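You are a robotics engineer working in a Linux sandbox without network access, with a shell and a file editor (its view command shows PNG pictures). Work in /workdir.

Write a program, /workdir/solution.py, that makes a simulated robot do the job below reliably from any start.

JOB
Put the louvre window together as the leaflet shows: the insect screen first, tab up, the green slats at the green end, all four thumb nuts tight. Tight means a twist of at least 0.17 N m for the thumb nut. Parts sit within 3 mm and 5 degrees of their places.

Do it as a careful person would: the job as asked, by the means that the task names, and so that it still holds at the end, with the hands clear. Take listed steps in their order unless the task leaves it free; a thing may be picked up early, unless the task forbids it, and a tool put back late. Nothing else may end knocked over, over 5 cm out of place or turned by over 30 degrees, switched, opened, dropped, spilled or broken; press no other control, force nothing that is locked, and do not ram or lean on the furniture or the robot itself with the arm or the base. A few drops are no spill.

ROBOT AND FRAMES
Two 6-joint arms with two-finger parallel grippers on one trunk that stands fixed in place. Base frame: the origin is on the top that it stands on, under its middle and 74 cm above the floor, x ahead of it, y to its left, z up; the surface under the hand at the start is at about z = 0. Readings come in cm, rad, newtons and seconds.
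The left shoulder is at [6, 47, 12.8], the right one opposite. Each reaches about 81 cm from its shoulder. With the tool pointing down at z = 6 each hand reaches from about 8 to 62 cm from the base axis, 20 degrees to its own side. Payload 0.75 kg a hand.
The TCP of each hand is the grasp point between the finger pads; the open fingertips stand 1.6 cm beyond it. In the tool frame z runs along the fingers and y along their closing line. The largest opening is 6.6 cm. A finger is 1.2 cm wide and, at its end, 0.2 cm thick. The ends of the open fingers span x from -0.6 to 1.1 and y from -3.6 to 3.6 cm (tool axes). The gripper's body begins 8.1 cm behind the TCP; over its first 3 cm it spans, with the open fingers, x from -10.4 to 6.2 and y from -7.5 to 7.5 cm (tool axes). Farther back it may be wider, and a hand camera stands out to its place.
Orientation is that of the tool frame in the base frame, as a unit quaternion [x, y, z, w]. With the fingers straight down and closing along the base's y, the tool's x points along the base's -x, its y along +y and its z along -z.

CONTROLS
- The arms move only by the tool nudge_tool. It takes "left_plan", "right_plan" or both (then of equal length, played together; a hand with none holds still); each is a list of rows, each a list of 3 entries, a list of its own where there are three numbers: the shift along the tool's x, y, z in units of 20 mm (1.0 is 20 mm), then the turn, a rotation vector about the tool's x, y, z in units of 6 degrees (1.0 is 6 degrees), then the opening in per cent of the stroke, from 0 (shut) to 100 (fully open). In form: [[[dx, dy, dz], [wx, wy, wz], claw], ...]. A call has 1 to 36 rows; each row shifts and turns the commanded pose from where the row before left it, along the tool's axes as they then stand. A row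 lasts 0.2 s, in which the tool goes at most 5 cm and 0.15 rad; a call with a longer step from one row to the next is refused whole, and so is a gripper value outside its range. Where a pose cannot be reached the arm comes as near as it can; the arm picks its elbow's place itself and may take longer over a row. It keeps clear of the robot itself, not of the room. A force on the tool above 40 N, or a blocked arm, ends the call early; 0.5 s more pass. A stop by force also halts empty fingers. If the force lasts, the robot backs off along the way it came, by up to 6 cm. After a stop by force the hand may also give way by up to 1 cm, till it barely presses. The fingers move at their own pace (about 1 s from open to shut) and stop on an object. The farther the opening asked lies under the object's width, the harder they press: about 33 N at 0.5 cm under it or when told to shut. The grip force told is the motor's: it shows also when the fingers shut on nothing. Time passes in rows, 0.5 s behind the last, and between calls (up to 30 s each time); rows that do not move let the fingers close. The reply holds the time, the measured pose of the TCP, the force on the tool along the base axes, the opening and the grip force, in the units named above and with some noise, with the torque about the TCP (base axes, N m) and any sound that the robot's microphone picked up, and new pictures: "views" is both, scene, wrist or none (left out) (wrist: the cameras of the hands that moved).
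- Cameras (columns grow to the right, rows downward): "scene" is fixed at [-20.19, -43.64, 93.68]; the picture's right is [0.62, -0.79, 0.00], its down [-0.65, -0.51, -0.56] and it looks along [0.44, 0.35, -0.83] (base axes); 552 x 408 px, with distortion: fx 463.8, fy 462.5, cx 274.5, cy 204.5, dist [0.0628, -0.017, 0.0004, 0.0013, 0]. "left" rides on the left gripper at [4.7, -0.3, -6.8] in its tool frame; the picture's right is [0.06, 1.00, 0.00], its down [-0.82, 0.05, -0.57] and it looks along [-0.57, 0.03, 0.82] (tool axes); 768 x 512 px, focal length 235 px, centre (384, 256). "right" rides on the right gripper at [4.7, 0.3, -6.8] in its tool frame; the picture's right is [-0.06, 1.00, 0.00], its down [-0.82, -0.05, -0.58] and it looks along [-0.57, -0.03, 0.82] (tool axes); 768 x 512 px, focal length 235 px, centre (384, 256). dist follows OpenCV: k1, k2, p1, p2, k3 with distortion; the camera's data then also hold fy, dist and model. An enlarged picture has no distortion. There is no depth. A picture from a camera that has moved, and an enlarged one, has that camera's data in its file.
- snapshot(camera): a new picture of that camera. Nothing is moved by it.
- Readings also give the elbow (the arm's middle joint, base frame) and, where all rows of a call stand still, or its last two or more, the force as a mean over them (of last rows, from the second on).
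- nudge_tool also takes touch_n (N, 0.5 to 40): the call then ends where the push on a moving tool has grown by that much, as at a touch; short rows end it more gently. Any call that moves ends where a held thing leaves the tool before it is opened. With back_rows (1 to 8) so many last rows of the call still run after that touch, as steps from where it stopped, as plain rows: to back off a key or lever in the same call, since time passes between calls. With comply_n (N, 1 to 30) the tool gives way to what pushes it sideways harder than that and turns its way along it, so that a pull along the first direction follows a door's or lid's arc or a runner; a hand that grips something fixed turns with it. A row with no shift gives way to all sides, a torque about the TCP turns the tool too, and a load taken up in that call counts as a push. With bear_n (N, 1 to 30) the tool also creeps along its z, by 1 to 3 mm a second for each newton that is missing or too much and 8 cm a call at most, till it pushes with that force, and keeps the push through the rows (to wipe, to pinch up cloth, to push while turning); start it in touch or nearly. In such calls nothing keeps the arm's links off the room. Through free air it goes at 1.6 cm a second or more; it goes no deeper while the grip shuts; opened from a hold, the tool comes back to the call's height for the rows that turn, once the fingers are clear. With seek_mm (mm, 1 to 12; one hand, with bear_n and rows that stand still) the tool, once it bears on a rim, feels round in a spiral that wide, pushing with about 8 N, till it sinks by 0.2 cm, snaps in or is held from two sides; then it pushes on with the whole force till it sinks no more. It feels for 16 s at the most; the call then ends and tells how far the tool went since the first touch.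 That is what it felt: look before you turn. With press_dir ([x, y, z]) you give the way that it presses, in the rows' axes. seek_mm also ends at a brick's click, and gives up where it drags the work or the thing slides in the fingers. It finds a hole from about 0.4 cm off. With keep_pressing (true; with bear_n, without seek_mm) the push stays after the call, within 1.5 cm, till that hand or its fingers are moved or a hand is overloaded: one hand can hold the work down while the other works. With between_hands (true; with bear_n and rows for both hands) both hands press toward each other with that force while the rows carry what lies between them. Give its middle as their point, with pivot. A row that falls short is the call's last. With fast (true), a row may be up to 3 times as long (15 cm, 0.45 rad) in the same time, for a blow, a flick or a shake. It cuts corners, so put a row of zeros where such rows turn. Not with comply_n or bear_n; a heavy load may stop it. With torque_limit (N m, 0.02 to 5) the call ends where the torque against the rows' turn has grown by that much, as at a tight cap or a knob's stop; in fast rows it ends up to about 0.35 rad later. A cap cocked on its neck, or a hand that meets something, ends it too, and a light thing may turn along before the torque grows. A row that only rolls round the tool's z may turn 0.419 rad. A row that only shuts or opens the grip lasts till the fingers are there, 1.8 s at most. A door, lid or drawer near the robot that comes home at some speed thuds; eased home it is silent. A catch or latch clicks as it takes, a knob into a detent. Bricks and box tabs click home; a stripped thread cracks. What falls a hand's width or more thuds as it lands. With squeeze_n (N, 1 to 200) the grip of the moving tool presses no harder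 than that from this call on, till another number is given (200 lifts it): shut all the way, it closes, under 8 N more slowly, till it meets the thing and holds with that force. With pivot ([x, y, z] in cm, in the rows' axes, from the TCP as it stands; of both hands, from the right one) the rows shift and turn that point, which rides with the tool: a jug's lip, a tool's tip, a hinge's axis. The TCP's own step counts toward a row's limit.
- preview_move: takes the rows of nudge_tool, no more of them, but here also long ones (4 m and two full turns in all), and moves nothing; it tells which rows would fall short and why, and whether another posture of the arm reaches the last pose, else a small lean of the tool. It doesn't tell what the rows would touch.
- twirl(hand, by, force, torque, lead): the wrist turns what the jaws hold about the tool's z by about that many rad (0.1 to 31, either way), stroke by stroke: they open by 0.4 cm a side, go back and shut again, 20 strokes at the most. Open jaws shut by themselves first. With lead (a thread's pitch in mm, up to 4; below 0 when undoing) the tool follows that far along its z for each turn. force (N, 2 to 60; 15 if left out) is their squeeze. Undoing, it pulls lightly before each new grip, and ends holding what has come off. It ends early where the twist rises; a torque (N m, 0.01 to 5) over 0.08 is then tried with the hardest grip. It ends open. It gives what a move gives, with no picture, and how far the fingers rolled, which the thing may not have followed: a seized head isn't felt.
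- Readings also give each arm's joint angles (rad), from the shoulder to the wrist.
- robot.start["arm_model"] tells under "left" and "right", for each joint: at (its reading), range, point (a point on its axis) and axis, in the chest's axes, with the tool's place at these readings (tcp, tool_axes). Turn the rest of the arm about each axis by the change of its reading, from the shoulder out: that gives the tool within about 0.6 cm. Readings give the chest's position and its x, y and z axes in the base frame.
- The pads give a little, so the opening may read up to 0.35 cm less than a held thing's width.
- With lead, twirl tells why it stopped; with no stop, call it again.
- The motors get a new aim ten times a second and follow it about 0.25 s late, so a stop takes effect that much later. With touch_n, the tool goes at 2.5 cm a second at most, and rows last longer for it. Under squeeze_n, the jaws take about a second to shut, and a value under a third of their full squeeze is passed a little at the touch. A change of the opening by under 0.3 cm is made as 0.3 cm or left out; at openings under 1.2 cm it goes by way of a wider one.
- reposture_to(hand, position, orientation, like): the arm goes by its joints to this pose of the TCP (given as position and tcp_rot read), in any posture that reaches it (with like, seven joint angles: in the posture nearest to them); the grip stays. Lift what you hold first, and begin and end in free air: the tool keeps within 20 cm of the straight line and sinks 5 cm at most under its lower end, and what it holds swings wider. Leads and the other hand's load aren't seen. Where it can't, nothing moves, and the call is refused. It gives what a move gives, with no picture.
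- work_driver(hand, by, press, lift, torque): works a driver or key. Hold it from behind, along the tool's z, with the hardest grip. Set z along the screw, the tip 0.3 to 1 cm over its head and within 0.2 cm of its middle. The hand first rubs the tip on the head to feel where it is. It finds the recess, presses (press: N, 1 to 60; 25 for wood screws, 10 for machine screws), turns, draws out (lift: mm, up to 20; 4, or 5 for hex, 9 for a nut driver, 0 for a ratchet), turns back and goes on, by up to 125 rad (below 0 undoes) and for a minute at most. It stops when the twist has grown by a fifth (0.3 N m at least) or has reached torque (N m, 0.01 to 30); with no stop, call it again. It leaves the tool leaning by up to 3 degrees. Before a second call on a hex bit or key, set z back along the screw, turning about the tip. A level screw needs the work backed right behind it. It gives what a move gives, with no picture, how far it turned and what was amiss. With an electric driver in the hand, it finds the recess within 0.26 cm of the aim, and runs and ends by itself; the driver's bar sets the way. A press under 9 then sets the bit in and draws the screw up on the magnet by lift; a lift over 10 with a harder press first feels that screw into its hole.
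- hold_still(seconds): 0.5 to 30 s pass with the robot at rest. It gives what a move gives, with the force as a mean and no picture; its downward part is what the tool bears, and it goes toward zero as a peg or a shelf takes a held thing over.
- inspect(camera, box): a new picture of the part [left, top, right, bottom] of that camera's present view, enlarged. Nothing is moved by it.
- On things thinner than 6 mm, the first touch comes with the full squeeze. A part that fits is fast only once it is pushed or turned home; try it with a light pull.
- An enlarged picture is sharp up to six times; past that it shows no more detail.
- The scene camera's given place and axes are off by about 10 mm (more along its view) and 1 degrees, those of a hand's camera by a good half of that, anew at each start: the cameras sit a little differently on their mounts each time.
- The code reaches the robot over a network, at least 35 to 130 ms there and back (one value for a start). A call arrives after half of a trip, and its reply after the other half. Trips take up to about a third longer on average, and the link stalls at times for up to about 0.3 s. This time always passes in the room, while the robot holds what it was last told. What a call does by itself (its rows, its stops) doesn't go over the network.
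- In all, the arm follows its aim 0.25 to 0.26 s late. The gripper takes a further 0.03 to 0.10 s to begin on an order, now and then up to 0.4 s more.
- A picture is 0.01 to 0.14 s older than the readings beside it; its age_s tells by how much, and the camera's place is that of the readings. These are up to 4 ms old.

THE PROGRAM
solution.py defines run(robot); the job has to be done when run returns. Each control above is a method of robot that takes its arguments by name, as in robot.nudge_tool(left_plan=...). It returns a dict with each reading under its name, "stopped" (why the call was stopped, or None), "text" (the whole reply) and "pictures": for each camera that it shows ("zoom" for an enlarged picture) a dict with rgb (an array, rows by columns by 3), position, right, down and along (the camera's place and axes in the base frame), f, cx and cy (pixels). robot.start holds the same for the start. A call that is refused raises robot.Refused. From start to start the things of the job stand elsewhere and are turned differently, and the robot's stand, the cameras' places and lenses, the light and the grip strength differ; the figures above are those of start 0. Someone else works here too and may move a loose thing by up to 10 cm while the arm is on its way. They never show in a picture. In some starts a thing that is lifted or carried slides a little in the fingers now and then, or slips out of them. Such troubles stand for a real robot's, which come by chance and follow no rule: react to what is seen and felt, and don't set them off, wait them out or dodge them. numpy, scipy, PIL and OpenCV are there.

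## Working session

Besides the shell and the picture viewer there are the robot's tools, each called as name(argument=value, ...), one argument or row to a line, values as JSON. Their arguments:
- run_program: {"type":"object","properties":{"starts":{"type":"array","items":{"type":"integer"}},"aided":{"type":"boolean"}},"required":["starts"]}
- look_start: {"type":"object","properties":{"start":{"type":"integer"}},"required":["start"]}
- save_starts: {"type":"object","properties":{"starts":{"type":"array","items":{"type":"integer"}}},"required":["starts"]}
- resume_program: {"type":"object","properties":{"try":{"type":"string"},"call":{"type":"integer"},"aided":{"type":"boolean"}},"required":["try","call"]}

Start 0 reads:
time: 0.0
left_position: [35.38, 22.39, 24.11]
left_tcp_rot: [0.0, 1.0, 0.003, -0.004]
left_ft_force: [-0.6, 0.7, -0.3]
left_torque: [0.01, -0.01, 0.0]
left_width: 6.59
left_gripper_force: 0.1
left_joint angles: [0.698, 0.087, 0.0, 1.419, 0.0, 1.646, 0.696]
left_elbow: [12.61, 41.49, 42.2]
right_position: [34.28, -9.01, 23.95]
right_tcp_rot: [-0.001, 1.0, -0.006, -0.004]
right_ft_force: [0.2, 0.9, -0.5]
right_torque: [-0.04, -0.01, 0.0]
right_width: 6.59
right_gripper_force: 0.0
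right_joint angles: [0.93, 0.45, 0.0, 0.897, 0.0, 1.81, 0.929]
right_elbow: [16.99, -32.21, 37.21]
chest position: [-0.01, 0.0, 12.79]
chest axes: [[1.0, -0.0002, 0.0], [0.0002, 1.0, 0.0], [0.0, 0.0, 1.0]]
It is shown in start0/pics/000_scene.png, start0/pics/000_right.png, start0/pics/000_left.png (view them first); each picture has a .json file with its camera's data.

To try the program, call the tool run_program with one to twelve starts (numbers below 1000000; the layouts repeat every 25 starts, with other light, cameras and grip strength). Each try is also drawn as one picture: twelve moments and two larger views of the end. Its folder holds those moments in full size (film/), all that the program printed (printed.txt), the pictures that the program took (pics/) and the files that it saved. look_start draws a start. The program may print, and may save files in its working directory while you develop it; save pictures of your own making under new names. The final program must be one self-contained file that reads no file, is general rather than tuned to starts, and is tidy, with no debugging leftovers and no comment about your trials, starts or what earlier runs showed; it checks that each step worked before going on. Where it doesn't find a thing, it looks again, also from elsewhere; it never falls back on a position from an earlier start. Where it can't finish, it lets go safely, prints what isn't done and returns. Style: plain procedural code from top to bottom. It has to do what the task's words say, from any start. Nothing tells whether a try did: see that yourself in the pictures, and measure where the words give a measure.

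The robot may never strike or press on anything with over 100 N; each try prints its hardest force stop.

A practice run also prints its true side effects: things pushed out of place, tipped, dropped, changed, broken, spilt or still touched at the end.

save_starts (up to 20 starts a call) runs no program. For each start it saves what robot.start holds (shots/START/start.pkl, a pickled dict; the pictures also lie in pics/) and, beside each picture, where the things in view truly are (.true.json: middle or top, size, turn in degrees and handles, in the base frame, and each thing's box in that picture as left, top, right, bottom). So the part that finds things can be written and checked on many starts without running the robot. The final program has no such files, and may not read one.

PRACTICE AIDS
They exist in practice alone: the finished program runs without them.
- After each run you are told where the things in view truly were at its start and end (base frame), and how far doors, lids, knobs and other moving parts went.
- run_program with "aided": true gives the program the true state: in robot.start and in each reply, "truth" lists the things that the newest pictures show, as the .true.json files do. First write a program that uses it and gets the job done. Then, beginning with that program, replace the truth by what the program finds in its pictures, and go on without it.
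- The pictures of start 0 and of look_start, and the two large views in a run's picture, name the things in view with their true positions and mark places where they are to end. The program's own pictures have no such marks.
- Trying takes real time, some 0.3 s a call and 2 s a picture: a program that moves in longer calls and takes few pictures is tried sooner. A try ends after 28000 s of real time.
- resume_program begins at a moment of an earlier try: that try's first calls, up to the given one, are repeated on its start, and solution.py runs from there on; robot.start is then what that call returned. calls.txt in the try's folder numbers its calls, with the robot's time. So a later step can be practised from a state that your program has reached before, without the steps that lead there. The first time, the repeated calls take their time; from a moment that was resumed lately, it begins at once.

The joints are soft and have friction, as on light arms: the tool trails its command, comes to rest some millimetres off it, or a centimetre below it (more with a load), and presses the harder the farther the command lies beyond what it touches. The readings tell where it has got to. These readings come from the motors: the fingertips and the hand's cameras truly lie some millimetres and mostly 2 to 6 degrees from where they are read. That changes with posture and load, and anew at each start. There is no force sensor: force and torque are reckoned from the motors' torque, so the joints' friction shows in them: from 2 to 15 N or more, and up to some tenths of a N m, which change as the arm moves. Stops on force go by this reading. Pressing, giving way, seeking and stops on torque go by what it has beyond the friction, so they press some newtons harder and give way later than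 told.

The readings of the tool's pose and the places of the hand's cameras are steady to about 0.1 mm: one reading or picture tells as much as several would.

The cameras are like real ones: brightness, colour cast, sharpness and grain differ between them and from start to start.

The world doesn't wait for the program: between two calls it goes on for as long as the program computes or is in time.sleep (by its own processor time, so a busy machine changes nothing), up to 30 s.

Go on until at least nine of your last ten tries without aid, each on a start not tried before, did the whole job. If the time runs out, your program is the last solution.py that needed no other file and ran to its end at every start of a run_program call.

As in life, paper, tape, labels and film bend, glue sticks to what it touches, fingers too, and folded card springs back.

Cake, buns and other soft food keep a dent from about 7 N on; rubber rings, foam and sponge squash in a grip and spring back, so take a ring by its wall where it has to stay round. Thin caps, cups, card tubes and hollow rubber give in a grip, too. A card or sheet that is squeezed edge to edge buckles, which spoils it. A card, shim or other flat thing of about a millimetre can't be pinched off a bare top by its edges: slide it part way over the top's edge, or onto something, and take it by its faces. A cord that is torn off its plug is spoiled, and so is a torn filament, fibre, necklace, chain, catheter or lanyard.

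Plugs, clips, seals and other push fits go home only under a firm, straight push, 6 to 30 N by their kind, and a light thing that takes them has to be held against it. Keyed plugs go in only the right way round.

```bash
cd /workdir; ls -laR . | head -50; cat start0/pics/*.json; nproc; python3 -c "import cv2, scipy, numpy; print(cv2.__version__, scipy.__version__, numpy.__version__)"
```

```text
.:
total 16
drwxr-xr-x  4 agent agent 4096 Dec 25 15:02 .
drwxr-xr-x 22 root  root  4096 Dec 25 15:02 ..
drwxr-xr-x  2 agent agent 4096 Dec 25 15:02 pics
drwxr-xr-x  3 agent agent 4096 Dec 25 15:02 start0

./pics:
total 8
drwxr-xr-x 2 agent agent 4096 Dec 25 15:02 .
drwxr-xr-x 4 agent agent 4096 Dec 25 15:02 ..

./start0:
total 12
drwxr-xr-x 3 agent agent 4096 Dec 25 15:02 .
drwxr-xr-x 4 agent agent 4096 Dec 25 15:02 ..
drwxr-xr-x 2 agent agent 4096 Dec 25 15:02 pics

./start0/pics:
total 1500
drwxr-xr-x 2 agent agent   4096 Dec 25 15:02 .
drwxr-xr-x 3 agent agent   4096 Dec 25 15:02 ..
-rw-r--r-- 1 agent agent    195 Jan  1  1970 000_left.json
-rw-r--r-- 1 agent agent 584898 Jan  1  1970 000_left.png
-rw-r--r-- 1 agent agent    196 Jan  1  1970 000_right.json
-rw-r--r-- 1 agent agent 584345 Jan  1  1970 000_right.png
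-rw-r--r-- 1 agent agent    274 Jan  1  1970 000_scene.json
-rw-r--r-- 1 agent agent 343555 Jan  1  1970 000_scene.png
{"position": [30.68, 22.13, 30.96], "right": [-0.0604, 0.9981, 0.0072], "down": [0.8221, 0.0458, 0.5676], "along": [0.5662, 0.0402, -0.8233], "f": 234.6, "cx": 384.0, "cy": 256.0, "age_s": 0.056}{"position": [29.68, -8.6, 30.74], "right": [0.0573, 0.9983, -0.0121], "down": [0.8226, -0.0403, 0.5671], "along": [0.5657, -0.0424, -0.8235], "f": 234.6, "cx": 384.0, "cy": 256.0, "age_s": 0.041}{"position": [-20.19, -43.64, 93.68], "right": [0.6173, -0.7867, 0.0], "down": [-0.6511, -0.5109, -0.5613], "along": [0.4416, 0.3465, -0.8276], "f": 463.8, "cx": 274.5, "cy": 204.5, "fy": 462.5, "dist": [0.0628, -0.017, 0.0004, 0.0013, 0], "model": "radial", "age_s": 0.032}2
4.12.0 1.16.1 2.3.5
```

View /workdir/start0/pics/000_scene.png

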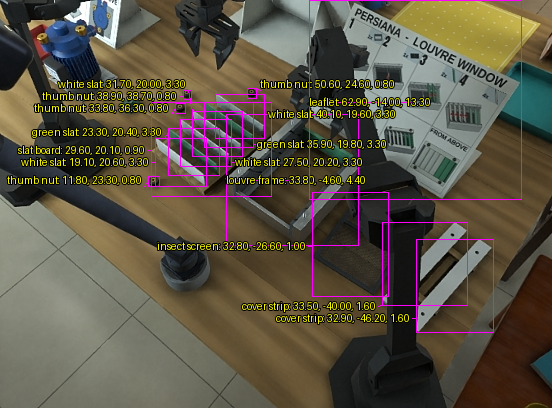

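View /workdir/start0/pics/000_right.png

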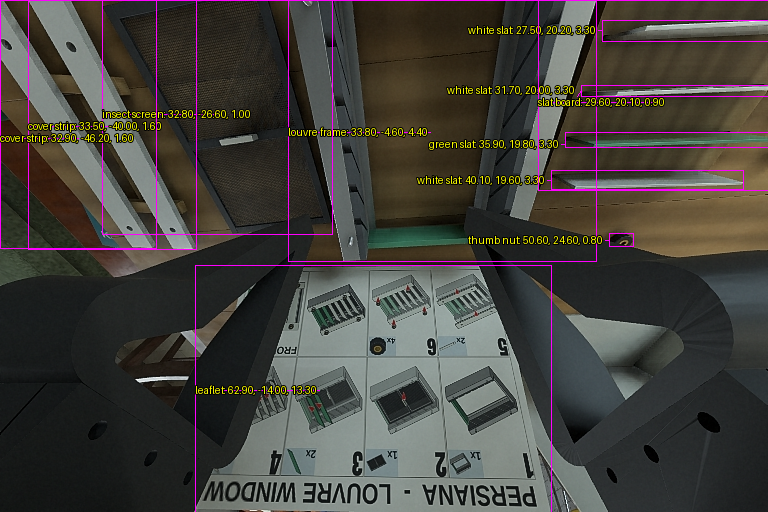

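View /workdir/start0/pics/000_left.png

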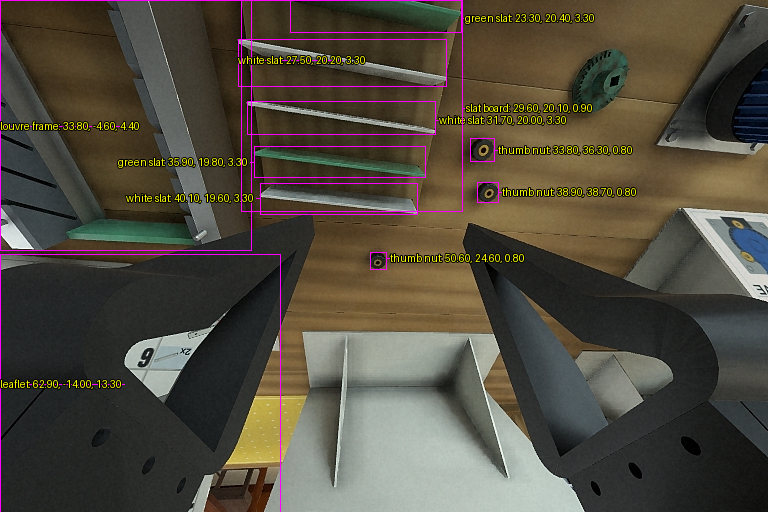

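save_starts(
  starts=[0,1,2,3,4,5,6,7,8,9,10,11],
)

```text
shots/0: start.pkl, pics/000_scene.true.json, pics/000_right.true.json, pics/000_left.true.json
shots/1: start.pkl, pics/000_scene.true.json, pics/000_right.true.json, pics/000_left.true.json
shots/2: start.pkl, pics/000_scene.true.json, pics/000_right.true.json, pics/000_left.true.json
shots/3: start.pkl, pics/000_scene.true.json, pics/000_right.true.json, pics/000_left.true.json
shots/4: start.pkl, pics/000_scene.true.json, pics/000_right.true.json, pics/000_left.true.json
shots/5: start.pkl, pics/000_scene.true.json, pics/000_right.true.json, pics/000_left.true.json
shots/6: start.pkl, pics/000_scene.true.json, pics/000_right.true.json, pics/000_left.true.json
shots/7: start.pkl, pics/000_scene.true.json, pics/000_right.true.json, pics/000_left.true.json
shots/8: start.pkl, pics/000_scene.true.json, pics/000_right.true.json, pics/000_left.true.json
shots/9: start.pkl, pics/000_scene.true.json, pics/000_right.true.json, pics/000_left.true.json
shots/10: start.pkl, pics/000_scene.true.json, pics/000_right.true.json, pics/000_left.true.json
shots/11: start.pkl, pics/000_scene.true.json, pics/000_right.true.json, pics/000_left.true.json
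```

look_start(
  start=1,
)

```text
time: 0.0
left_position: [32.55, 13.99, 24.05]
left_tcp_rot: [0.001, 1.0, 0.005, -0.003]
left_ft_force: [-0.8, 0.0, -0.8]
left_torque: [0.0, 0.02, 0.0]
left_width: 6.59
left_gripper_force: 0.1
left_joint angles: [0.894, 0.236, 0.0, 1.22, 0.0, 1.696, 0.892]
left_elbow: [14.0, 37.0, 40.58]
right_position: [32.79, -13.43, 27.8]
right_tcp_rot: [0.0, 1.0, -0.005, -0.003]
right_ft_force: [-0.4, -0.2, -0.2]
right_torque: [-0.01, 0.03, 0.01]
right_width: 6.59
right_gripper_force: 0.0
right_joint angles: [0.897, 0.29, 0.0, 1.012, 0.0, 1.852, 0.897]
right_elbow: [14.91, -35.81, 39.82]
chest position: [0.0, 0.0, 12.8]
chest axes: [[1.0, -0.0002, 0.0], [0.0002, 1.0, 0.0], [0.0, 0.0, 1.0]]
pictures: runs/002_start1/pics/000_scene.png, runs/002_start1/pics/000_right.png, runs/002_start1/pics/000_left.png
```

```bash
cd /workdir; cat shots/0/pics/000_scene.true.json; echo; python3 -c "
import pickle,pprint
s=pickle.load(open('shots/0/start.pkl','rb'))
for k,v in s.items():
    if k=='pictures':
        for kk,vv in v.items(): print(kk,{a:(b.shape if a=='rgb' else b) for a,b in vv.items()})
    else: print(k, v)
"; ls runs/*
```

```text
{"time_s": 0.0, "things": [{"name": "louvre frame", "centre": [33.8, -4.6, 4.4], "size": [22.0, 26.6, 8.8], "yaw": -90.0, "tilt": 0, "foot_top_z": [0.0, 8.8], "box": [226, 114, 358, 245]}, {"name": "insect screen", "centre": [32.8, -26.6, 1.0], "size": [15.7, 24.7, 1.9], "yaw": -87.0, "tilt": 0, "foot_top_z": [0.0, 1.9], "box": [312, 192, 388, 296]}, {"name": "white slat", "centre": [19.1, 20.6, 3.3], "size": [17.4, 0.3, 5.6], "yaw": -93.0, "tilt": 0, "foot_top_z": [0.5, 6.1], "box": [155, 138, 206, 186]}, {"name": "white slat", "centre": [27.5, 20.2, 3.3], "size": [17.4, 0.3, 5.6], "yaw": -93.0, "tilt": 0, "foot_top_z":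 [0.5, 6.1], "box": [180, 119, 231, 166]}, {"name": "white slat", "centre": [31.7, 20.0, 3.3], "size": [17.4, 0.3, 5.6], "yaw": -93.0, "tilt": 0, "foot_top_z": [0.5, 6.1], "box": [192, 111, 242, 156]}, {"name": "white slat", "centre": [40.1, 19.6, 3.3], "size": [17.4, 0.3, 5.6], "yaw": -93.0, "tilt": 0, "foot_top_z": [0.5, 6.1], "box": [215, 94, 264, 138]}, {"name": "green slat", "centre": [23.3, 20.4, 3.3], "size": [17.4, 0.3, 5.6], "yaw": -93.0, "tilt": 0, "foot_top_z": [0.5, 6.1], "box": [168, 128, 219, 175]}, {"name": "green slat", "centre": [35.9, 19.8, 3.3], "size": [17.4, 0.3, 5.6], "yaw": -93.0, "tilt": 0, "foot_top_z": [0.5, 6.1], "box": [204, 102, 253, 147]}, {"name": "cover strip", "centre": [33.5, -40.0, 1.6], "size": [3.1, 26.6, 0.8], "yaw": -96.0, "tilt": 0, "foot_top_z": [1.2, 2.0], "box": [382, 222, 467, 305]}, {"name": "cover strip", "centre": [32.9, -46.2, 1.6], "size": [3.1, 26.6, 0.8], "yaw": -96.0, "tilt": 0, "foot_top_z": [1.2, 2.0], "box": [416, 239, 493, 332]}, {"name": "thumb nut", "centre": [11.8, 23.3, 0.8], "size": [2.5, 2.5, 1.6], "yaw": -134.0, "tilt": 0, "foot_top_z": [0.0, 1.6], "box": [148, 176, 159, 186]}, {"name": "thumb nut", "centre": [38.9, 38.7, 0.8], "size": [2.5, 2.5, 1.6], "yaw": -74.0, "tilt": 0, "foot_top_z": [0.0, 1.6], "box": [183, 90, 191, 99]}, {"name": "thumb nut", "centre": [33.8, 36.3, 0.8], "size": [2.5, 2.5, 1.6], "yaw": -80.0, "tilt": 0, "foot_top_z": [0.0, 1.6], "box": [175, 103, 185, 113]}, {"name": "thumb nut", "centre": [50.6, 24.6, 0.8], "size": [2.5, 2.5, 1.6], "yaw": -155.0, "tilt": 0, "foot_top_z": [0.0, 1.6], "box": [247, 88, 256, 98]}, {"name": "slat board", "centre": [29.6, 20.1, 0.9], "size": [19.4, 24.4, 1.8], "yaw": -93.0, "tilt": 0, "foot_top_z": [0.0, 1.8], "box": [151, 102, 271, 196]}, {"name": "leaflet",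 "centre": [62.9, -14.0, 13.3], "size": [42.0, 19.3, 26.5], "yaw": -93.0, "tilt": 0, "foot_top_z": [0.0, 26.5], "box": [309, 0, 521, 199]}]}
stopped None
text time: 0.0
left_position: [35.38, 22.39, 24.11]
left_tcp_rot: [0.0, 1.0, 0.003, -0.004]
left_ft_force: [-0.6, 0.7, -0.3]
left_torque: [0.01, -0.01, 0.0]
left_width: 6.59
left_gripper_force: 0.1
left_joint angles: [0.698, 0.087, 0.0, 1.419, 0.0, 1.646, 0.696]
left_elbow: [12.61, 41.49, 42.2]
right_position: [34.28, -9.01, 23.95]
right_tcp_rot: [-0.001, 1.0, -0.006, -0.004]
right_ft_force: [0.2, 0.9, -0.5]
right_torque: [-0.04, -0.01, 0.0]
right_width: 6.59
right_gripper_force: 0.0
right_joint angles: [0.93, 0.45, 0.0, 0.897, 0.0, 1.81, 0.929]
right_elbow: [16.99, -32.21, 37.21]
chest position: [-0.01, 0.0, 12.79]
chest axes: [[1.0, -0.0002, 0.0], [0.0002, 1.0, 0.0], [0.0, 0.0, 1.0]]
time 0.0
left_position [35.38, 22.39, 24.11]
left_tcp_rot [0.0, 1.0, 0.003, -0.004]
left_ft_force [-0.6, 0.7, -0.3]
left_torque [0.01, -0.01, 0.0]
left_width 6.59
left_gripper_force 0.1
left_joint angles [0.698, 0.087, 0.0, 1.419, 0.0, 1.646, 0.696]
left_elbow [12.61, 41.49, 42.2]
right_position [34.28, -9.01, 23.95]
right_tcp_rot [-0.001, 1.0, -0.006, -0.004]
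right_ft_force [0.2, 0.9, -0.5]
right_torque [-0.04, -0.01, 0.0]
right_width 6.59
right_gripper_force 0.0
right_joint angles [0.93, 0.45, 0.0, 0.897, 0.0, 1.81, 0.929]
right_elbow [16.99, -32.21, 37.21]
chest position [-0.01, 0.0, 12.79]
chest axes [[1.0, -0.0002, 0.0], [0.0002, 1.0, 0.0], [0.0, 0.0, 1.0]]
scene {'position': array([-20.19, -43.64,  93.68]), 'right': array([ 0.6173, -0.7867,  0.    ]), 'down': array([-0.6511, -0.5109, -0.5613]), 'along': array([ 0.4416,  0.3465, -0.8276]), 'f': 463.8, 'cx': 274.5, 'cy': 204.5, 'fy': 462.5, 'dist': array([ 0.0628, -0.017 ,  0.0004,  0.0013,  0.    ]), 'model': 'radial', 'age_s': 0.032, 'rgb': (408, 552, 3)}
right {'position': array([29.68, -8.6 , 30.74]), 'right': array([ 0.0573,  0.9983, -0.0121]), 'down': array([ 0.8226, -0.0403,  0.5671]), 'along': array([ 0.5657, -0.0424, -0.8235]), 'f': 234.6, 'cx': 384.0, 'cy': 256.0, 'age_s': 0.041, 'rgb': (512, 768, 3)}
left {'position': array([30.68, 22.13, 30.96]), 'right': array([-0.0604,  0.9981,  0.0072]), 'down': array([0.8221, 0.0458, 0.5676]), 'along': array([ 0.5662,  0.0402, -0.8233]), 'f': 234.6, 'cx': 384.0, 'cy': 256.0, 'age_s': 0.056, 'rgb': (512, 768, 3)}
arm_model {'left': {'at': [0.69726, 0.08796, 0.0, 1.41825, 0.0, 1.64602, 0.69604], 'range': [[-3.05433, 3.05433], [-1.81514, 1.22173], [0.0, 0.0], [0.03491, 3.10669], [-3.05433, 3.05433], [-1.8326, 2.19911], [-3.05433, 3.05433]], 'point': [[6.0, 47.0, -4.8], [6.0, 47.0, 0.0], [6.0, 47.0, 0.0], [12.57, 41.5, 29.36], [27.87, 28.68, 30.66], [35.51, 22.27, 31.3], [35.43, 22.34, 20.83]], 'axis': [[0.0, 0.0, -1.0], [0.6422, 0.7666, 0.0], [0.0, 0.0, 0.0], [0.6422, 0.7666, 0.0], [-0.765, 0.6408, -0.0646], [0.6422, 0.7666, 0.0], [0.008, -0.0067, 0.9999]], 'slides': [False, False, False, False, False, False, False], 'tcp': [35.36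, 22.41, 11.33], 'tool_axes': [[-1.0, 0.0004, 0.0072], [0.0005, 1.0, 0.0067], [-0.0072, 0.0067, -1.0]]}, 'right': {'at': [0.93078, 0.44977, 0.0, 0.89675, 0.00035, 1.80956, 0.92869], 'range': [[-3.05433, 3.05433], [-1.81514, 1.22173], [0.0, 0.0], [0.03491, 3.10669], [-3.05433, 3.05433], [-1.8326, 2.19911], [-3.05433, 3.05433]], 'point': [[6.0, -47.0, -4.8], [6.0, -47.0, 0.0], [6.0, -47.0, 0.0], [16.99, -32.24, 24.43], [28.64, -16.6, 28.88], [34.46, -8.78, 31.1], [34.37, -8.9, 20.63]], 'axis': [[0.0, 0.0, 1.0], [-0.8021, 0.5972, 0.0], [0.0, 0.0, 0.0], [-0.8021, 0.5972, 0.0], [0.5823, 0.782, 0.2225], [-0.8021, 0.5972, 0.0003], [-0.0088, -0.0114, -0.9999]], 'slides': [False, False, False, False, False, False, False], 'tcp': [34.29, -9.01, 11.13], 'tool_axes': [[-1.0, -0.0012, 0.0081], [-0.0013, 0.9999, -0.0114], [-0.008, -0.0114, -0.9999]]}}
pics
```

View /workdir/runs/002_start1/pics/000_scene.png

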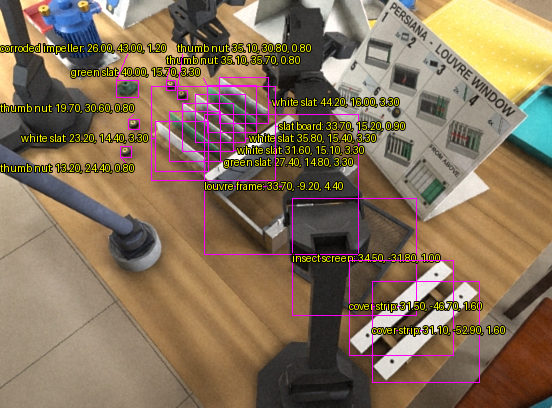

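View /workdir/runs/002_start1/pics/000_right.png

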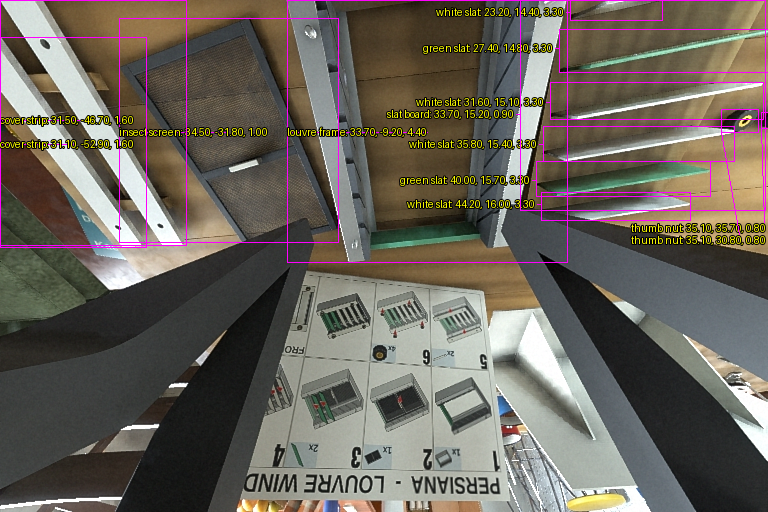

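save_starts(
  starts=[12,13,14],
)

```text
shots/12: start.pkl, pics/000_scene.true.json, pics/000_right.true.json, pics/000_left.true.json
shots/13: start.pkl, pics/000_scene.true.json, pics/000_right.true.json, pics/000_left.true.json
shots/14: start.pkl, pics/000_scene.true.json, pics/000_right.true.json, pics/000_left.true.json
```

```bash
cd /workdir; cat > tab.py <<'E'
import json,glob,pickle,sys,os
for s in range(25):
    if not os.path.exists(f'shots/{s}'): continue
    seen={}
    for c in ['scene','left','right']:
        for t in json.load(open(f'shots/{s}/pics/000_{c}.true.json'))['things']:
            seen[(t['name'],tuple(t['centre']))]=t
    st=pickle.load(open(f'shots/{s}/start.pkl','rb'))
    print('---',s, st['left_position'],st['right_position'],st['pictures']['scene']['position'], st['pictures']['left']['f'], st['pictures']['left']['rgb'].shape, st['chest position'], st['arm_model']['left']['point'][0])
    for k,t in sorted(seen.items()):
        print('  ',t['name'],t['centre'],t['size'],t['yaw'],t['tilt'], {a:b for a,b in t.items() if a not in('name','centre','size','yaw','tilt','box','foot_top_z')} or '')
E
python3 tab.py
```

```text
--- 0 [35.38, 22.39, 24.11] [34.28, -9.01, 23.95] [-20.19 -43.64  93.68] 234.6 (512, 768, 3) [-0.01, 0.0, 12.79] [6.0, 47.0, -4.8]
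   cover strip [32.9, -46.2, 1.6] [3.1, 26.6, 0.8] -96.0 0 
   cover strip [33.5, -40.0, 1.6] [3.1, 26.6, 0.8] -96.0 0 
   green slat [23.3, 20.4, 3.3] [17.4, 0.3, 5.6] -93.0 0 
   green slat [35.9, 19.8, 3.3] [17.4, 0.3, 5.6] -93.0 0 
   insect screen [32.8, -26.6, 1.0] [15.7, 24.7, 1.9] -87.0 0 
   leaflet [62.9, -14.0, 13.3] [42.0, 19.3, 26.5] -93.0 0 
   louvre frame [33.8, -4.6, 4.4] [22.0, 26.6, 8.8] -90.0 0 
   slat board [29.6, 20.1, 0.9] [19.4, 24.4, 1.8] -93.0 0 
   thumb nut [11.8, 23.3, 0.8] [2.5, 2.5, 1.6] -134.0 0 
   thumb nut [33.8, 36.3, 0.8] [2.5, 2.5, 1.6] -80.0 0 
   thumb nut [38.9, 38.7, 0.8] [2.5, 2.5, 1.6] -74.0 0 
   thumb nut [50.6, 24.6, 0.8] [2.5, 2.5, 1.6] -155.0 0 
   white slat [19.1, 20.6, 3.3] [17.4, 0.3, 5.6] -93.0 0 
   white slat [27.5, 20.2, 3.3] [17.4, 0.3, 5.6] -93.0 0 
   white slat [31.7, 20.0, 3.3] [17.4, 0.3, 5.6] -93.0 0 
   white slat [40.1, 19.6, 3.3] [17.4, 0.3, 5.6] -93.0 0 
--- 1 [32.55, 13.99, 24.05] [32.79, -13.43, 27.8] [-10.75 -54.48  91.23] 234.6 (512, 768, 3) [0.0, 0.0, 12.8] [6.0, 47.0, -4.8]
   corroded impeller [26.0, 43.0, 1.2] [5.8, 5.8, 2.3] -70.0 0 
   cover strip [31.1, -52.9, 1.6] [3.1, 26.6, 0.8] -93.0 0 
   cover strip [31.5, -46.7, 1.6] [3.1, 26.6, 0.8] -93.0 0 
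   green slat [27.4, 14.8, 3.3] [17.4, 0.3, 5.6] -86.0 0 
   green slat [40.0, 15.7, 3.3] [17.4, 0.3, 5.6] -86.0 0 
   insect screen [34.5, -31.8, 1.0] [15.7, 24.7, 1.9] -81.0 0 
   louvre frame [33.7, -9.2, 4.4] [22.0, 26.6, 8.8] -89.0 0 
   slat board [33.7, 15.2, 0.9] [19.4, 24.4, 1.8] -86.0 0 
   thumb nut [13.2, 24.4, 0.8] [2.5, 2.5, 1.6] 21.0 0 
   thumb nut [19.7, 30.6, 0.8] [2.5, 2.5, 1.6] -66.0 0 
   thumb nut [35.1, 30.8, 0.8] [2.5, 2.5, 1.6] -73.0 0 
   thumb nut [35.1, 35.7, 0.8] [2.5, 2.5, 1.6] -108.0 0 
   white slat [23.2, 14.4, 3.3] [17.4, 0.3, 5.6] -86.0 0 
   white slat [31.6, 15.1, 3.3] [17.4, 0.3, 5.6] -86.0 0 
   white slat [35.8, 15.4, 3.3] [17.4, 0.3, 5.6] -86.0 0 
   white slat [44.2, 16.0, 3.3] [17.4, 0.3, 5.6] -86.0 0 
--- 2 [28.68, 20.78, 29.94] [33.7, -11.02, 24.04] [ -4.87 -53.89  96.31] 234.6 (512, 768, 3) [0.01, 0.02, 12.8] [6.0, 47.0, -4.8]
   cover strip [39.1, -38.9, 1.6] [3.1, 26.6, 0.8] -85.0 0 
   cover strip [39.6, -45.1, 1.6] [3.1, 26.6, 0.8] -85.0 0 
   green slat [24.7, 21.5, 3.3] [17.4, 0.3, 5.6] -90.0 0 
   green slat [37.3, 21.5, 3.3] [17.4, 0.3, 5.6] -90.0 0 
   insect screen [26.7, -23.7, 1.0] [15.7, 24.7, 1.9] -86.0 0 
   leaflet [66.7, -12.9, 13.3] [42.0, 19.3, 26.5] -91.0 0 
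   louvre frame [34.0, -1.9, 4.4] [22.0, 26.6, 8.8] -88.0 0 
   slat board [31.0, 21.5, 0.9] [19.4, 24.4, 1.8] -90.0 0 
   thumb nut [8.6, 23.8, 0.8] [2.5, 2.5, 1.6] 42.0 0 
   thumb nut [24.5, 37.7, 0.8] [2.5, 2.5, 1.6] -95.0 0 
   thumb nut [39.1, 41.1, 0.8] [2.5, 2.5, 1.6] 157.0 0 
   thumb nut [46.5, 32.4, 0.8] [2.5, 2.5, 1.6] -130.0 0 
   white slat [20.5, 21.5, 3.3] [17.4, 0.3, 5.6] -90.0 0 
   white slat [28.9, 21.5, 3.3] [17.4, 0.3, 5.6] -90.0 0 
   white slat [33.1, 21.5, 3.3] [17.4, 0.3, 5.6] -90.0 0 
   white slat [41.5, 21.5, 3.3] [17.4, 0.3, 5.6] -90.0 0 
--- 3 [27.39, 9.55, 28.15] [30.87, -17.45, 24.11] [-26.83 -86.93 112.16] 234.6 (512, 768, 3) [-0.01, -0.01, 12.79] [6.0, 47.0, -4.8]
   cover strip [31.6, -51.9, 1.6] [3.1, 26.6, 0.8] -97.0 0 
   cover strip [32.4, -45.8, 1.6] [3.1, 26.6, 0.8] -97.0 0 
   green slat [20.4, 17.1, 3.3] [17.4, 0.3, 5.6] -91.0 0 
   green slat [33.0, 17.0, 3.3] [17.4, 0.3, 5.6] -91.0 0 
   insect screen [36.0, -31.2, 1.0] [15.7, 24.7, 1.9] -96.0 0 
   leaflet [64.0, -17.1, 13.3] [42.0, 19.3, 26.5] -93.0 0 
   louvre frame [30.5, -7.6, 4.4] [22.0, 26.6, 8.8] -82.0 0 
   slat board [26.7, 17.1, 0.9] [19.4, 24.4, 1.8] -91.0 0 
   thumb nut [7.9, 23.5, 0.8] [2.5, 2.5, 1.6] 39.0 0 
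   thumb nut [31.7, 35.0, 0.8] [2.5, 2.5, 1.6] -99.0 0 
   thumb nut [32.0, 29.8, 0.8] [2.5, 2.5, 1.6] -82.0 0 
   thumb nut [38.5, 34.0, 0.8] [2.5, 2.5, 1.6] -167.0 0 
   white slat [16.2, 17.2, 3.3] [17.4, 0.3, 5.6] -91.0 0 
   white slat [24.6, 17.1, 3.3] [17.4, 0.3, 5.6] -91.0 0 
   white slat [28.8, 17.0, 3.3] [17.4, 0.3, 5.6] -91.0 0 
   white slat [37.2, 17.0, 3.3] [17.4, 0.3, 5.6] -91.0 0 
--- 4 [35.04, 22.89, 24.07] [33.92, -10.23, 23.92] [ -1.05 -58.81  96.5 ] 234.6 (512, 768, 3) [0.02, -0.01, 12.81] [6.0, 47.0, -4.8]
   cover strip [33.8, -47.0, 1.6] [3.1, 26.6, 0.8] -106.0 0 
   cover strip [35.5, -41.0, 1.6] [3.1, 26.6, 0.8] -106.0 0 
   green slat [24.6, 20.3, 3.3] [17.4, 0.3, 5.6] -85.0 0 
   green slat [37.1, 21.5, 3.3] [17.4, 0.3, 5.6] -85.0 0 
   insect screen [35.0, -25.2, 1.0] [15.7, 24.7, 1.9] -90.0 0 
   leaflet [61.6, -11.3, 13.3] [42.0, 19.3, 26.5] -98.0 0 
   louvre frame [31.8, -4.4, 4.4] [22.0, 26.6, 8.8] -90.0 0 
   slat board [30.8, 20.9, 0.9] [19.4, 24.4, 1.8] -85.0 0 
   thumb nut [11.2, 29.4, 0.8] [2.5, 2.5, 1.6] -10.0 0 
   thumb nut [18.6, 38.1, 0.8] [2.5, 2.5, 1.6] 109.0 0 
   thumb nut [34.0, 37.1, 0.8] [2.5, 2.5, 1.6] -100.0 0 
   thumb nut [42.9, 41.0, 0.8] [2.5, 2.5, 1.6] 62.0 0 
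   white slat [20.4, 20.0, 3.3] [17.4, 0.3, 5.6] -85.0 0 
   white slat [28.7, 20.7, 3.3] [17.4, 0.3, 5.6] -85.0 0 
   white slat [32.9, 21.1, 3.3] [17.4, 0.3, 5.6] -85.0 0 
   white slat [41.3, 21.9, 3.3] [17.4, 0.3, 5.6] -85.0 0 
--- 5 [30.1, 18.77, 28.61] [33.88, -10.4, 23.9] [-43.17 125.28 110.02] 234.6 (512, 768, 3) [0.01, -0.02, 12.8] [6.0, 47.0, -4.8]
   cover strip [30.7, -47.9, 1.6] [3.1, 26.6, 0.8] -92.0 0 
   cover strip [30.9, -41.7, 1.6] [3.1, 26.6, 0.8] -92.0 0 
   green slat [22.8, 19.9, 3.3] [17.4, 0.3, 5.6] -92.0 0 
   green slat [35.4, 19.5, 3.3] [17.4, 0.3, 5.6] -92.0 0 
   insect screen [35.0, -28.0, 1.0] [15.7, 24.7, 1.9] -94.0 0 
   leaflet [61.7, -10.4, 13.3] [42.0, 19.3, 26.5] -92.0 0 
   louvre frame [34.3, -4.0, 4.4] [22.0, 26.6, 8.8] -91.0 0 
   slat board [29.1, 19.7, 0.9] [19.4, 24.4, 1.8] -92.0 0 
   thumb nut [24.9, 35.6, 0.8] [2.5, 2.5, 1.6] -88.0 0 
   thumb nut [28.6, 41.2, 0.8] [2.5, 2.5, 1.6] 173.0 0 
   thumb nut [35.7, 33.9, 0.8] [2.5, 2.5, 1.6] -4.0 0 
   thumb nut [35.7, 40.0, 0.8] [2.5, 2.5, 1.6] -74.0 0 
   white slat [18.6, 20.0, 3.3] [17.4, 0.3, 5.6] -92.0 0 
   white slat [27.0, 19.8, 3.3] [17.4, 0.3, 5.6] -92.0 0 
   white slat [31.2, 19.6, 3.3] [17.4, 0.3, 5.6] -92.0 0 
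   white slat [39.6, 19.4, 3.3] [17.4, 0.3, 5.6] -92.0 0 
--- 6 [31.37, 16.49, 24.07] [33.23, -12.24, 26.72] [-28.53 -74.04 118.25] 234.6 (512, 768, 3) [-0.01, 0.01, 12.79] [6.0, 47.0, -4.8]
   cover strip [32.6, -47.5, 1.6] [3.1, 26.6, 0.8] -94.0 0 
   cover strip [33.0, -41.3, 1.6] [3.1, 26.6, 0.8] -94.0 0 
   green slat [19.7, 20.9, 3.3] [17.4, 0.3, 5.6] -84.0 0 
   green slat [32.2, 22.1, 3.3] [17.4, 0.3, 5.6] -84.0 0 
   insect screen [28.1, -25.7, 1.0] [15.7, 24.7, 1.9] -90.0 0 
   leaflet [54.6, -10.6, 13.3] [42.0, 19.3, 26.5] -91.0 0 
   louvre frame [25.3, -4.4, 4.4] [22.0, 26.6, 8.8] -89.0 0 
   slat board [26.0, 21.5, 0.9] [19.4, 24.4, 1.8] -84.0 0 
   thumb nut [12.3, 36.5, 0.8] [2.5, 2.5, 1.6] -117.0 0 
   thumb nut [24.9, 40.5, 0.8] [2.5, 2.5, 1.6] 141.0 0 
   thumb nut [28.4, 35.6, 0.8] [2.5, 2.5, 1.6] -102.0 0 
   thumb nut [53.2, 24.1, 0.8] [2.5, 2.5, 1.6] -161.0 0 
   white slat [15.5, 20.5, 3.3] [17.4, 0.3, 5.6] -84.0 0 
   white slat [23.9, 21.3, 3.3] [17.4, 0.3, 5.6] -84.0 0 
   white slat [28.0, 21.7, 3.3] [17.4, 0.3, 5.6] -84.0 0 
   white slat [36.4, 22.5, 3.3] [17.4, 0.3, 5.6] -84.0 0 
--- 7 [35.68, 21.95, 24.04] [33.31, -12.13, 24.0] [-15.05 -75.85 123.97] 234.6 (512, 768, 3) [-0.0, 0.01, 12.8] [6.0, 47.0, -4.8]
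   cover strip [36.6, -42.9, 1.6] [3.1, 26.6, 0.8] -85.0 0 
   cover strip [37.1, -49.1, 1.6] [3.1, 26.6, 0.8] -85.0 0 
   green slat [24.7, 19.6, 3.3] [17.4, 0.3, 5.6] -88.0 0 
   green slat [37.3, 19.9, 3.3] [17.4, 0.3, 5.6] -88.0 0 
   insect screen [36.7, -26.2, 1.0] [15.7, 24.7, 1.9] -93.0 0 
   leaflet [65.0, -14.7, 13.3] [42.0, 19.3, 26.5] -86.0 0 
   louvre frame [36.5, -4.0, 4.4] [22.0, 26.6, 8.8] -88.0 0 
   slat board [31.0, 19.7, 0.9] [19.4, 24.4, 1.8] -88.0 0 
   thumb nut [16.1, 37.2, 0.8] [2.5, 2.5, 1.6] 38.0 0 
   thumb nut [24.5, 33.7, 0.8] [2.5, 2.5, 1.6] -82.0 0 
   thumb nut [34.8, 38.8, 0.8] [2.5, 2.5, 1.6] -96.0 0 
   thumb nut [53.1, 30.5, 0.8] [2.5, 2.5, 1.6] -53.0 0 
   white slat [20.5, 19.4, 3.3] [17.4, 0.3, 5.6] -88.0 0 
   white slat [28.9, 19.7, 3.3] [17.4, 0.3, 5.6] -88.0 0 
   white slat [33.1, 19.8, 3.3] [17.4, 0.3, 5.6] -88.0 0 
   white slat [41.5, 20.0, 3.3] [17.4, 0.3, 5.6] -88.0 0 
--- 8 [32.57, 14.0, 24.04] [33.33, -11.93, 24.04] [ -6.11 -55.35  89.68] 234.6 (512, 768, 3) [0.0, -0.01, 12.79] [6.0, 47.0, -4.8]
   cover strip [34.7, -45.0, 1.6] [3.1, 26.6, 0.8] -93.0 0 
   cover strip [35.0, -38.8, 1.6] [3.1, 26.6, 0.8] -93.0 0 
   green slat [20.8, 21.6, 3.3] [17.4, 0.3, 5.6] -97.0 0 
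   green slat [33.3, 20.1, 3.3] [17.4, 0.3, 5.6] -97.0 0 
   insect screen [35.5, -24.9, 1.0] [15.7, 24.7, 1.9] -91.0 0 
   leaflet [67.1, -12.3, 13.3] [42.0, 19.3, 26.5] -105.0 0 
   louvre frame [36.0, -3.7, 4.4] [22.0, 26.6, 8.8] -92.0 0 
   slat board [27.1, 20.9, 0.9] [19.4, 24.4, 1.8] -97.0 0 
   thumb nut [6.6, 22.7, 0.8] [2.5, 2.5, 1.6] -9.0 0 
   thumb nut [19.8, 35.6, 0.8] [2.5, 2.5, 1.6] -54.0 0 
   thumb nut [44.7, 27.6, 0.8] [2.5, 2.5, 1.6] -111.0 0 
   thumb nut [50.2, 34.3, 0.8] [2.5, 2.5, 1.6] 85.0 0 
   white slat [16.7, 22.2, 3.3] [17.4, 0.3, 5.6] -97.0 0 
   white slat [25.0, 21.1, 3.3] [17.4, 0.3, 5.6] -97.0 0 
   white slat [29.2, 20.6, 3.3] [17.4, 0.3, 5.6] -97.0 0 
   white slat [37.5, 19.6, 3.3] [17.4, 0.3, 5.6] -97.0 0 
--- 9 [31.87, 15.47, 27.98] [33.88, -10.28, 23.92] [-43.68 -89.04 147.72] 234.6 (512, 768, 3) [-0.0, 0.02, 12.8] [6.0, 47.0, -4.8]
   cover strip [36.3, -39.8, 1.6] [3.1, 26.6, 0.8] -79.0 0 
   cover strip [37.5, -45.9, 1.6] [3.1, 26.6, 0.8] -79.0 0 
   green slat [30.5, 21.5, 3.3] [17.4, 0.3, 5.6] -95.0 0 
   green slat [43.0, 20.5, 3.3] [17.4, 0.3, 5.6] -95.0 0 
   insect screen [38.8, -25.4, 1.0] [15.7, 24.7, 1.9] -89.0 0 
   leaflet [66.3, -13.4, 13.3] [42.0, 19.3, 26.5] -85.0 0 
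   louvre frame [36.6, -3.6, 4.4] [22.0, 26.6, 8.8] -93.0 0 
   slat board [36.7, 21.0, 0.9] [19.4, 24.4, 1.8] -95.0 0 
   thumb nut [17.4, 26.0, 0.8] [2.5, 2.5, 1.6] -122.0 0 
   thumb nut [19.9, 32.0, 0.8] [2.5, 2.5, 1.6] -101.0 0 
   thumb nut [22.7, 38.6, 0.8] [2.5, 2.5, 1.6] -128.0 0 
   thumb nut [33.9, 38.1, 0.8] [2.5, 2.5, 1.6] 160.0 0 
   white slat [26.3, 21.8, 3.3] [17.4, 0.3, 5.6] -95.0 0 
   white slat [34.7, 21.1, 3.3] [17.4, 0.3, 5.6] -95.0 0 
   white slat [38.8, 20.8, 3.3] [17.4, 0.3, 5.6] -95.0 0 
   white slat [47.2, 20.1, 3.3] [17.4, 0.3, 5.6] -95.0 0 
--- 10 [32.38, 14.42, 23.98] [31.04, -17.07, 24.05] [-22.22 -76.83 119.06] 234.6 (512, 768, 3) [-0.01, 0.0, 12.8] [6.0, 47.0, -4.8]
   cover strip [32.6, -46.5, 1.6] [3.1, 26.6, 0.8] -88.0 0 
   cover strip [32.8, -52.6, 1.6] [3.1, 26.6, 0.8] -88.0 0 
   green slat [25.4, 16.1, 3.3] [17.4, 0.3, 5.6] -90.0 0 
   green slat [38.0, 16.1, 3.3] [17.4, 0.3, 5.6] -90.0 0 
   insect screen [35.7, -30.5, 1.0] [15.7, 24.7, 1.9] -85.0 0 
   leaflet [64.9, -20.9, 13.3] [42.0, 19.3, 26.5] -96.0 0 
   louvre frame [31.0, -7.7, 4.4] [22.0, 26.6, 8.8] -85.0 0 
   slat board [31.7, 16.1, 0.9] [19.4, 24.4, 1.8] -90.0 0 
   thumb nut [5.2, 13.9, 0.8] [2.5, 2.5, 1.6] 167.0 0 
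   thumb nut [24.5, 32.5, 0.8] [2.5, 2.5, 1.6] -52.0 0 
   thumb nut [30.2, 35.4, 0.8] [2.5, 2.5, 1.6] -99.0 0 
   thumb nut [52.1, 18.8, 0.8] [2.5, 2.5, 1.6] -121.0 0 
   white slat [21.2, 16.1, 3.3] [17.4, 0.3, 5.6] -90.0 0 
   white slat [29.6, 16.1, 3.3] [17.4, 0.3, 5.6] -90.0 0 
   white slat [33.8, 16.1, 3.3] [17.4, 0.3, 5.6] -90.0 0 
   white slat [42.2, 16.1, 3.3] [17.4, 0.3, 5.6] -90.0 0 
--- 11 [31.02, 17.14, 24.14] [28.19, -6.84, 28.42] [ -9.9  -55.79  98.97] 234.6 (512, 768, 3) [0.01, -0.01, 12.79] [6.0, 47.0, -4.8]
   cover strip [33.6, -41.7, 1.6] [3.1, 26.6, 0.8] -81.0 0 
   cover strip [34.6, -47.8, 1.6] [3.1, 26.6, 0.8] -81.0 0 
   green slat [20.0, 22.0, 3.3] [17.4, 0.3, 5.6] -93.0 0 
   green slat [32.6, 21.3, 3.3] [17.4, 0.3, 5.6] -93.0 0 
   insect screen [28.1, -28.1, 1.0] [15.7, 24.7, 1.9] -91.0 0 
   leaflet [57.1, -14.3, 13.3] [42.0, 19.3, 26.5] -83.0 0 
   louvre frame [28.4, -2.8, 4.4] [22.0, 26.6, 8.8] -83.0 0 
   slat board [26.3, 21.6, 0.9] [19.4, 24.4, 1.8] -93.0 0 
   thumb nut [1.4, 26.8, 0.8] [2.5, 2.5, 1.6] 87.0 0 
   thumb nut [19.0, 39.1, 0.8] [2.5, 2.5, 1.6] -125.0 0 
   thumb nut [39.5, 35.9, 0.8] [2.5, 2.5, 1.6] -125.0 0 
   thumb nut [46.1, 30.3, 0.8] [2.5, 2.5, 1.6] 65.0 0 
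   white slat [15.9, 22.2, 3.3] [17.4, 0.3, 5.6] -93.0 0 
   white slat [24.2, 21.8, 3.3] [17.4, 0.3, 5.6] -93.0 0 
   white slat [28.4, 21.5, 3.3] [17.4, 0.3, 5.6] -93.0 0 
   white slat [36.8, 21.1, 3.3] [17.4, 0.3, 5.6] -93.0 0 
--- 12 [30.57, 17.93, 24.08] [34.65, -7.33, 23.95] [-14.61 -58.84  85.56] 234.6 (512, 768, 3) [-0.0, -0.0, 12.8] [6.0, 47.0, -4.8]
   cover strip [36.3, -39.9, 1.6] [3.1, 26.6, 0.8] -81.0 0 
   cover strip [37.2, -46.0, 1.6] [3.1, 26.6, 0.8] -81.0 0 
   green slat [24.8, 21.7, 3.3] [17.4, 0.3, 5.6] -86.0 0 
   green slat [37.3, 22.5, 3.3] [17.4, 0.3, 5.6] -86.0 0 
   insect screen [30.6, -25.1, 1.0] [15.7, 24.7, 1.9] -90.0 0 
   leaflet [65.4, -13.7, 13.3] [42.0, 19.3, 26.5] -102.0 0 
   louvre frame [31.9, -2.1, 4.4] [22.0, 26.6, 8.8] -94.0 0 
   slat board [31.1, 22.1, 0.9] [19.4, 24.4, 1.8] -86.0 0 
   thumb nut [12.3, 33.6, 0.8] [2.5, 2.5, 1.6] -148.0 0 
   thumb nut [21.9, 38.0, 0.8] [2.5, 2.5, 1.6] -72.0 0 
   thumb nut [36.0, 37.1, 0.8] [2.5, 2.5, 1.6] -112.0 0 
   thumb nut [48.8, 23.7, 0.8] [2.5, 2.5, 1.6] 146.0 0 
   white slat [20.6, 21.4, 3.3] [17.4, 0.3, 5.6] -86.0 0 
   white slat [29.0, 21.9, 3.3] [17.4, 0.3, 5.6] -86.0 0 
   white slat [33.1, 22.2, 3.3] [17.4, 0.3, 5.6] -86.0 0 
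   white slat [41.5, 22.8, 3.3] [17.4, 0.3, 5.6] -86.0 0 
--- 13 [32.29, 14.54, 24.09] [34.0, -9.78, 24.06] [-40.62 -60.47 117.63] 234.6 (512, 768, 3) [0.0, 0.01, 12.8] [6.0, 47.0, -4.8]
   cover strip [34.1, -48.5, 1.6] [3.1, 26.6, 0.8] -93.0 0 
   cover strip [34.4, -42.3, 1.6] [3.1, 26.6, 0.8] -93.0 0 
   green slat [25.6, 19.6, 3.3] [17.4, 0.3, 5.6] -94.0 0 
   green slat [38.2, 18.8, 3.3] [17.4, 0.3, 5.6] -94.0 0 
   insect screen [35.0, -30.2, 1.0] [15.7, 24.7, 1.9] -90.0 0 
   leaflet [62.8, -25.1, 13.3] [42.0, 19.3, 26.5] -98.0 0 
   louvre frame [27.4, -7.3, 4.4] [22.0, 26.6, 8.8] 102.0 0 
   slat board [31.9, 19.2, 0.9] [19.4, 24.4, 1.8] -94.0 0 
   thumb nut [1.5, 21.7, 0.8] [2.5, 2.5, 1.6] -9.0 0 
   thumb nut [28.6, 33.9, 0.8] [2.5, 2.5, 1.6] -55.0 0 
   thumb nut [35.3, 34.7, 0.8] [2.5, 2.5, 1.6] 136.0 0 
   thumb nut [43.3, 38.7, 0.8] [2.5, 2.5, 1.6] -33.0 0 
   white slat [21.4, 19.8, 3.3] [17.4, 0.3, 5.6] -94.0 0 
   white slat [29.8, 19.3, 3.3] [17.4, 0.3, 5.6] -94.0 0 
   white slat [34.0, 19.0, 3.3] [17.4, 0.3, 5.6] -94.0 0 
   white slat [42.4, 18.5, 3.3] [17.4, 0.3, 5.6] -94.0 0 
--- 14 [31.72, 15.84, 24.1] [27.55, -9.08, 29.01] [-10.16 -57.22  86.13] 234.6 (512, 768, 3) [-0.01, 0.0, 12.81] [6.0, 47.0, -4.8]
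   corroded impeller [26.0, 48.0, 1.2] [5.8, 5.8, 2.3] -70.0 0 
   cover strip [33.7, -37.4, 1.6] [3.1, 26.6, 0.8] -86.0 0 
   cover strip [34.1, -43.6, 1.6] [3.1, 26.6, 0.8] -86.0 0 
   green slat [24.7, 21.5, 3.3] [17.4, 0.3, 5.6] -90.0 0 
   green slat [37.3, 21.5, 3.3] [17.4, 0.3, 5.6] -90.0 0 
   insect screen [35.0, -25.2, 1.0] [15.7, 24.7, 1.9] -90.0 0 
   louvre frame [33.2, -3.0, 4.4] [22.0, 26.6, 8.8] 99.0 0 
   slat board [31.0, 21.5, 0.9] [19.4, 24.4, 1.8] -90.0 0 
   thumb nut [18.5, 36.2, 0.8] [2.5, 2.5, 1.6] 100.0 0 
   thumb nut [29.1, 38.3, 0.8] [2.5, 2.5, 1.6] 3.0 0 
   thumb nut [46.3, 29.5, 0.8] [2.5, 2.5, 1.6] -85.0 0 
   thumb nut [55.1, 32.8, 0.8] [2.5, 2.5, 1.6] -174.0 0 
   white slat [20.5, 21.5, 3.3] [17.4, 0.3, 5.6] -90.0 0 
   white slat [28.9, 21.5, 3.3] [17.4, 0.3, 5.6] -90.0 0 
   white slat [33.1, 21.5, 3.3] [17.4, 0.3, 5.6] -90.0 0 
   white slat [41.5, 21.5, 3.3] [17.4, 0.3, 5.6] -90.0 0 
```

```bash
cd /workdir; cat > solution.py <<'E'
import numpy as np
def run(robot):
    print(robot.start.get('truth'))
    for cam,box in [('scene',[330,0,530,200]),('right',[290,265,520,380]),('right',[240,350,520,500]),('scene',[220,110,370,250]),('scene',[140,85,290,200]),('right',[280,0,600,270]),('right',[0,0,340,260]),('left',[440,120,530,220])]:
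        r=robot.inspect(camera=cam,box=box)
        p=r['pictures']['zoom']
        print(r['text'], {k:(v.shape if k=='rgb' else v) for k,v in p.items()})
E
```

```text
(no output)
```

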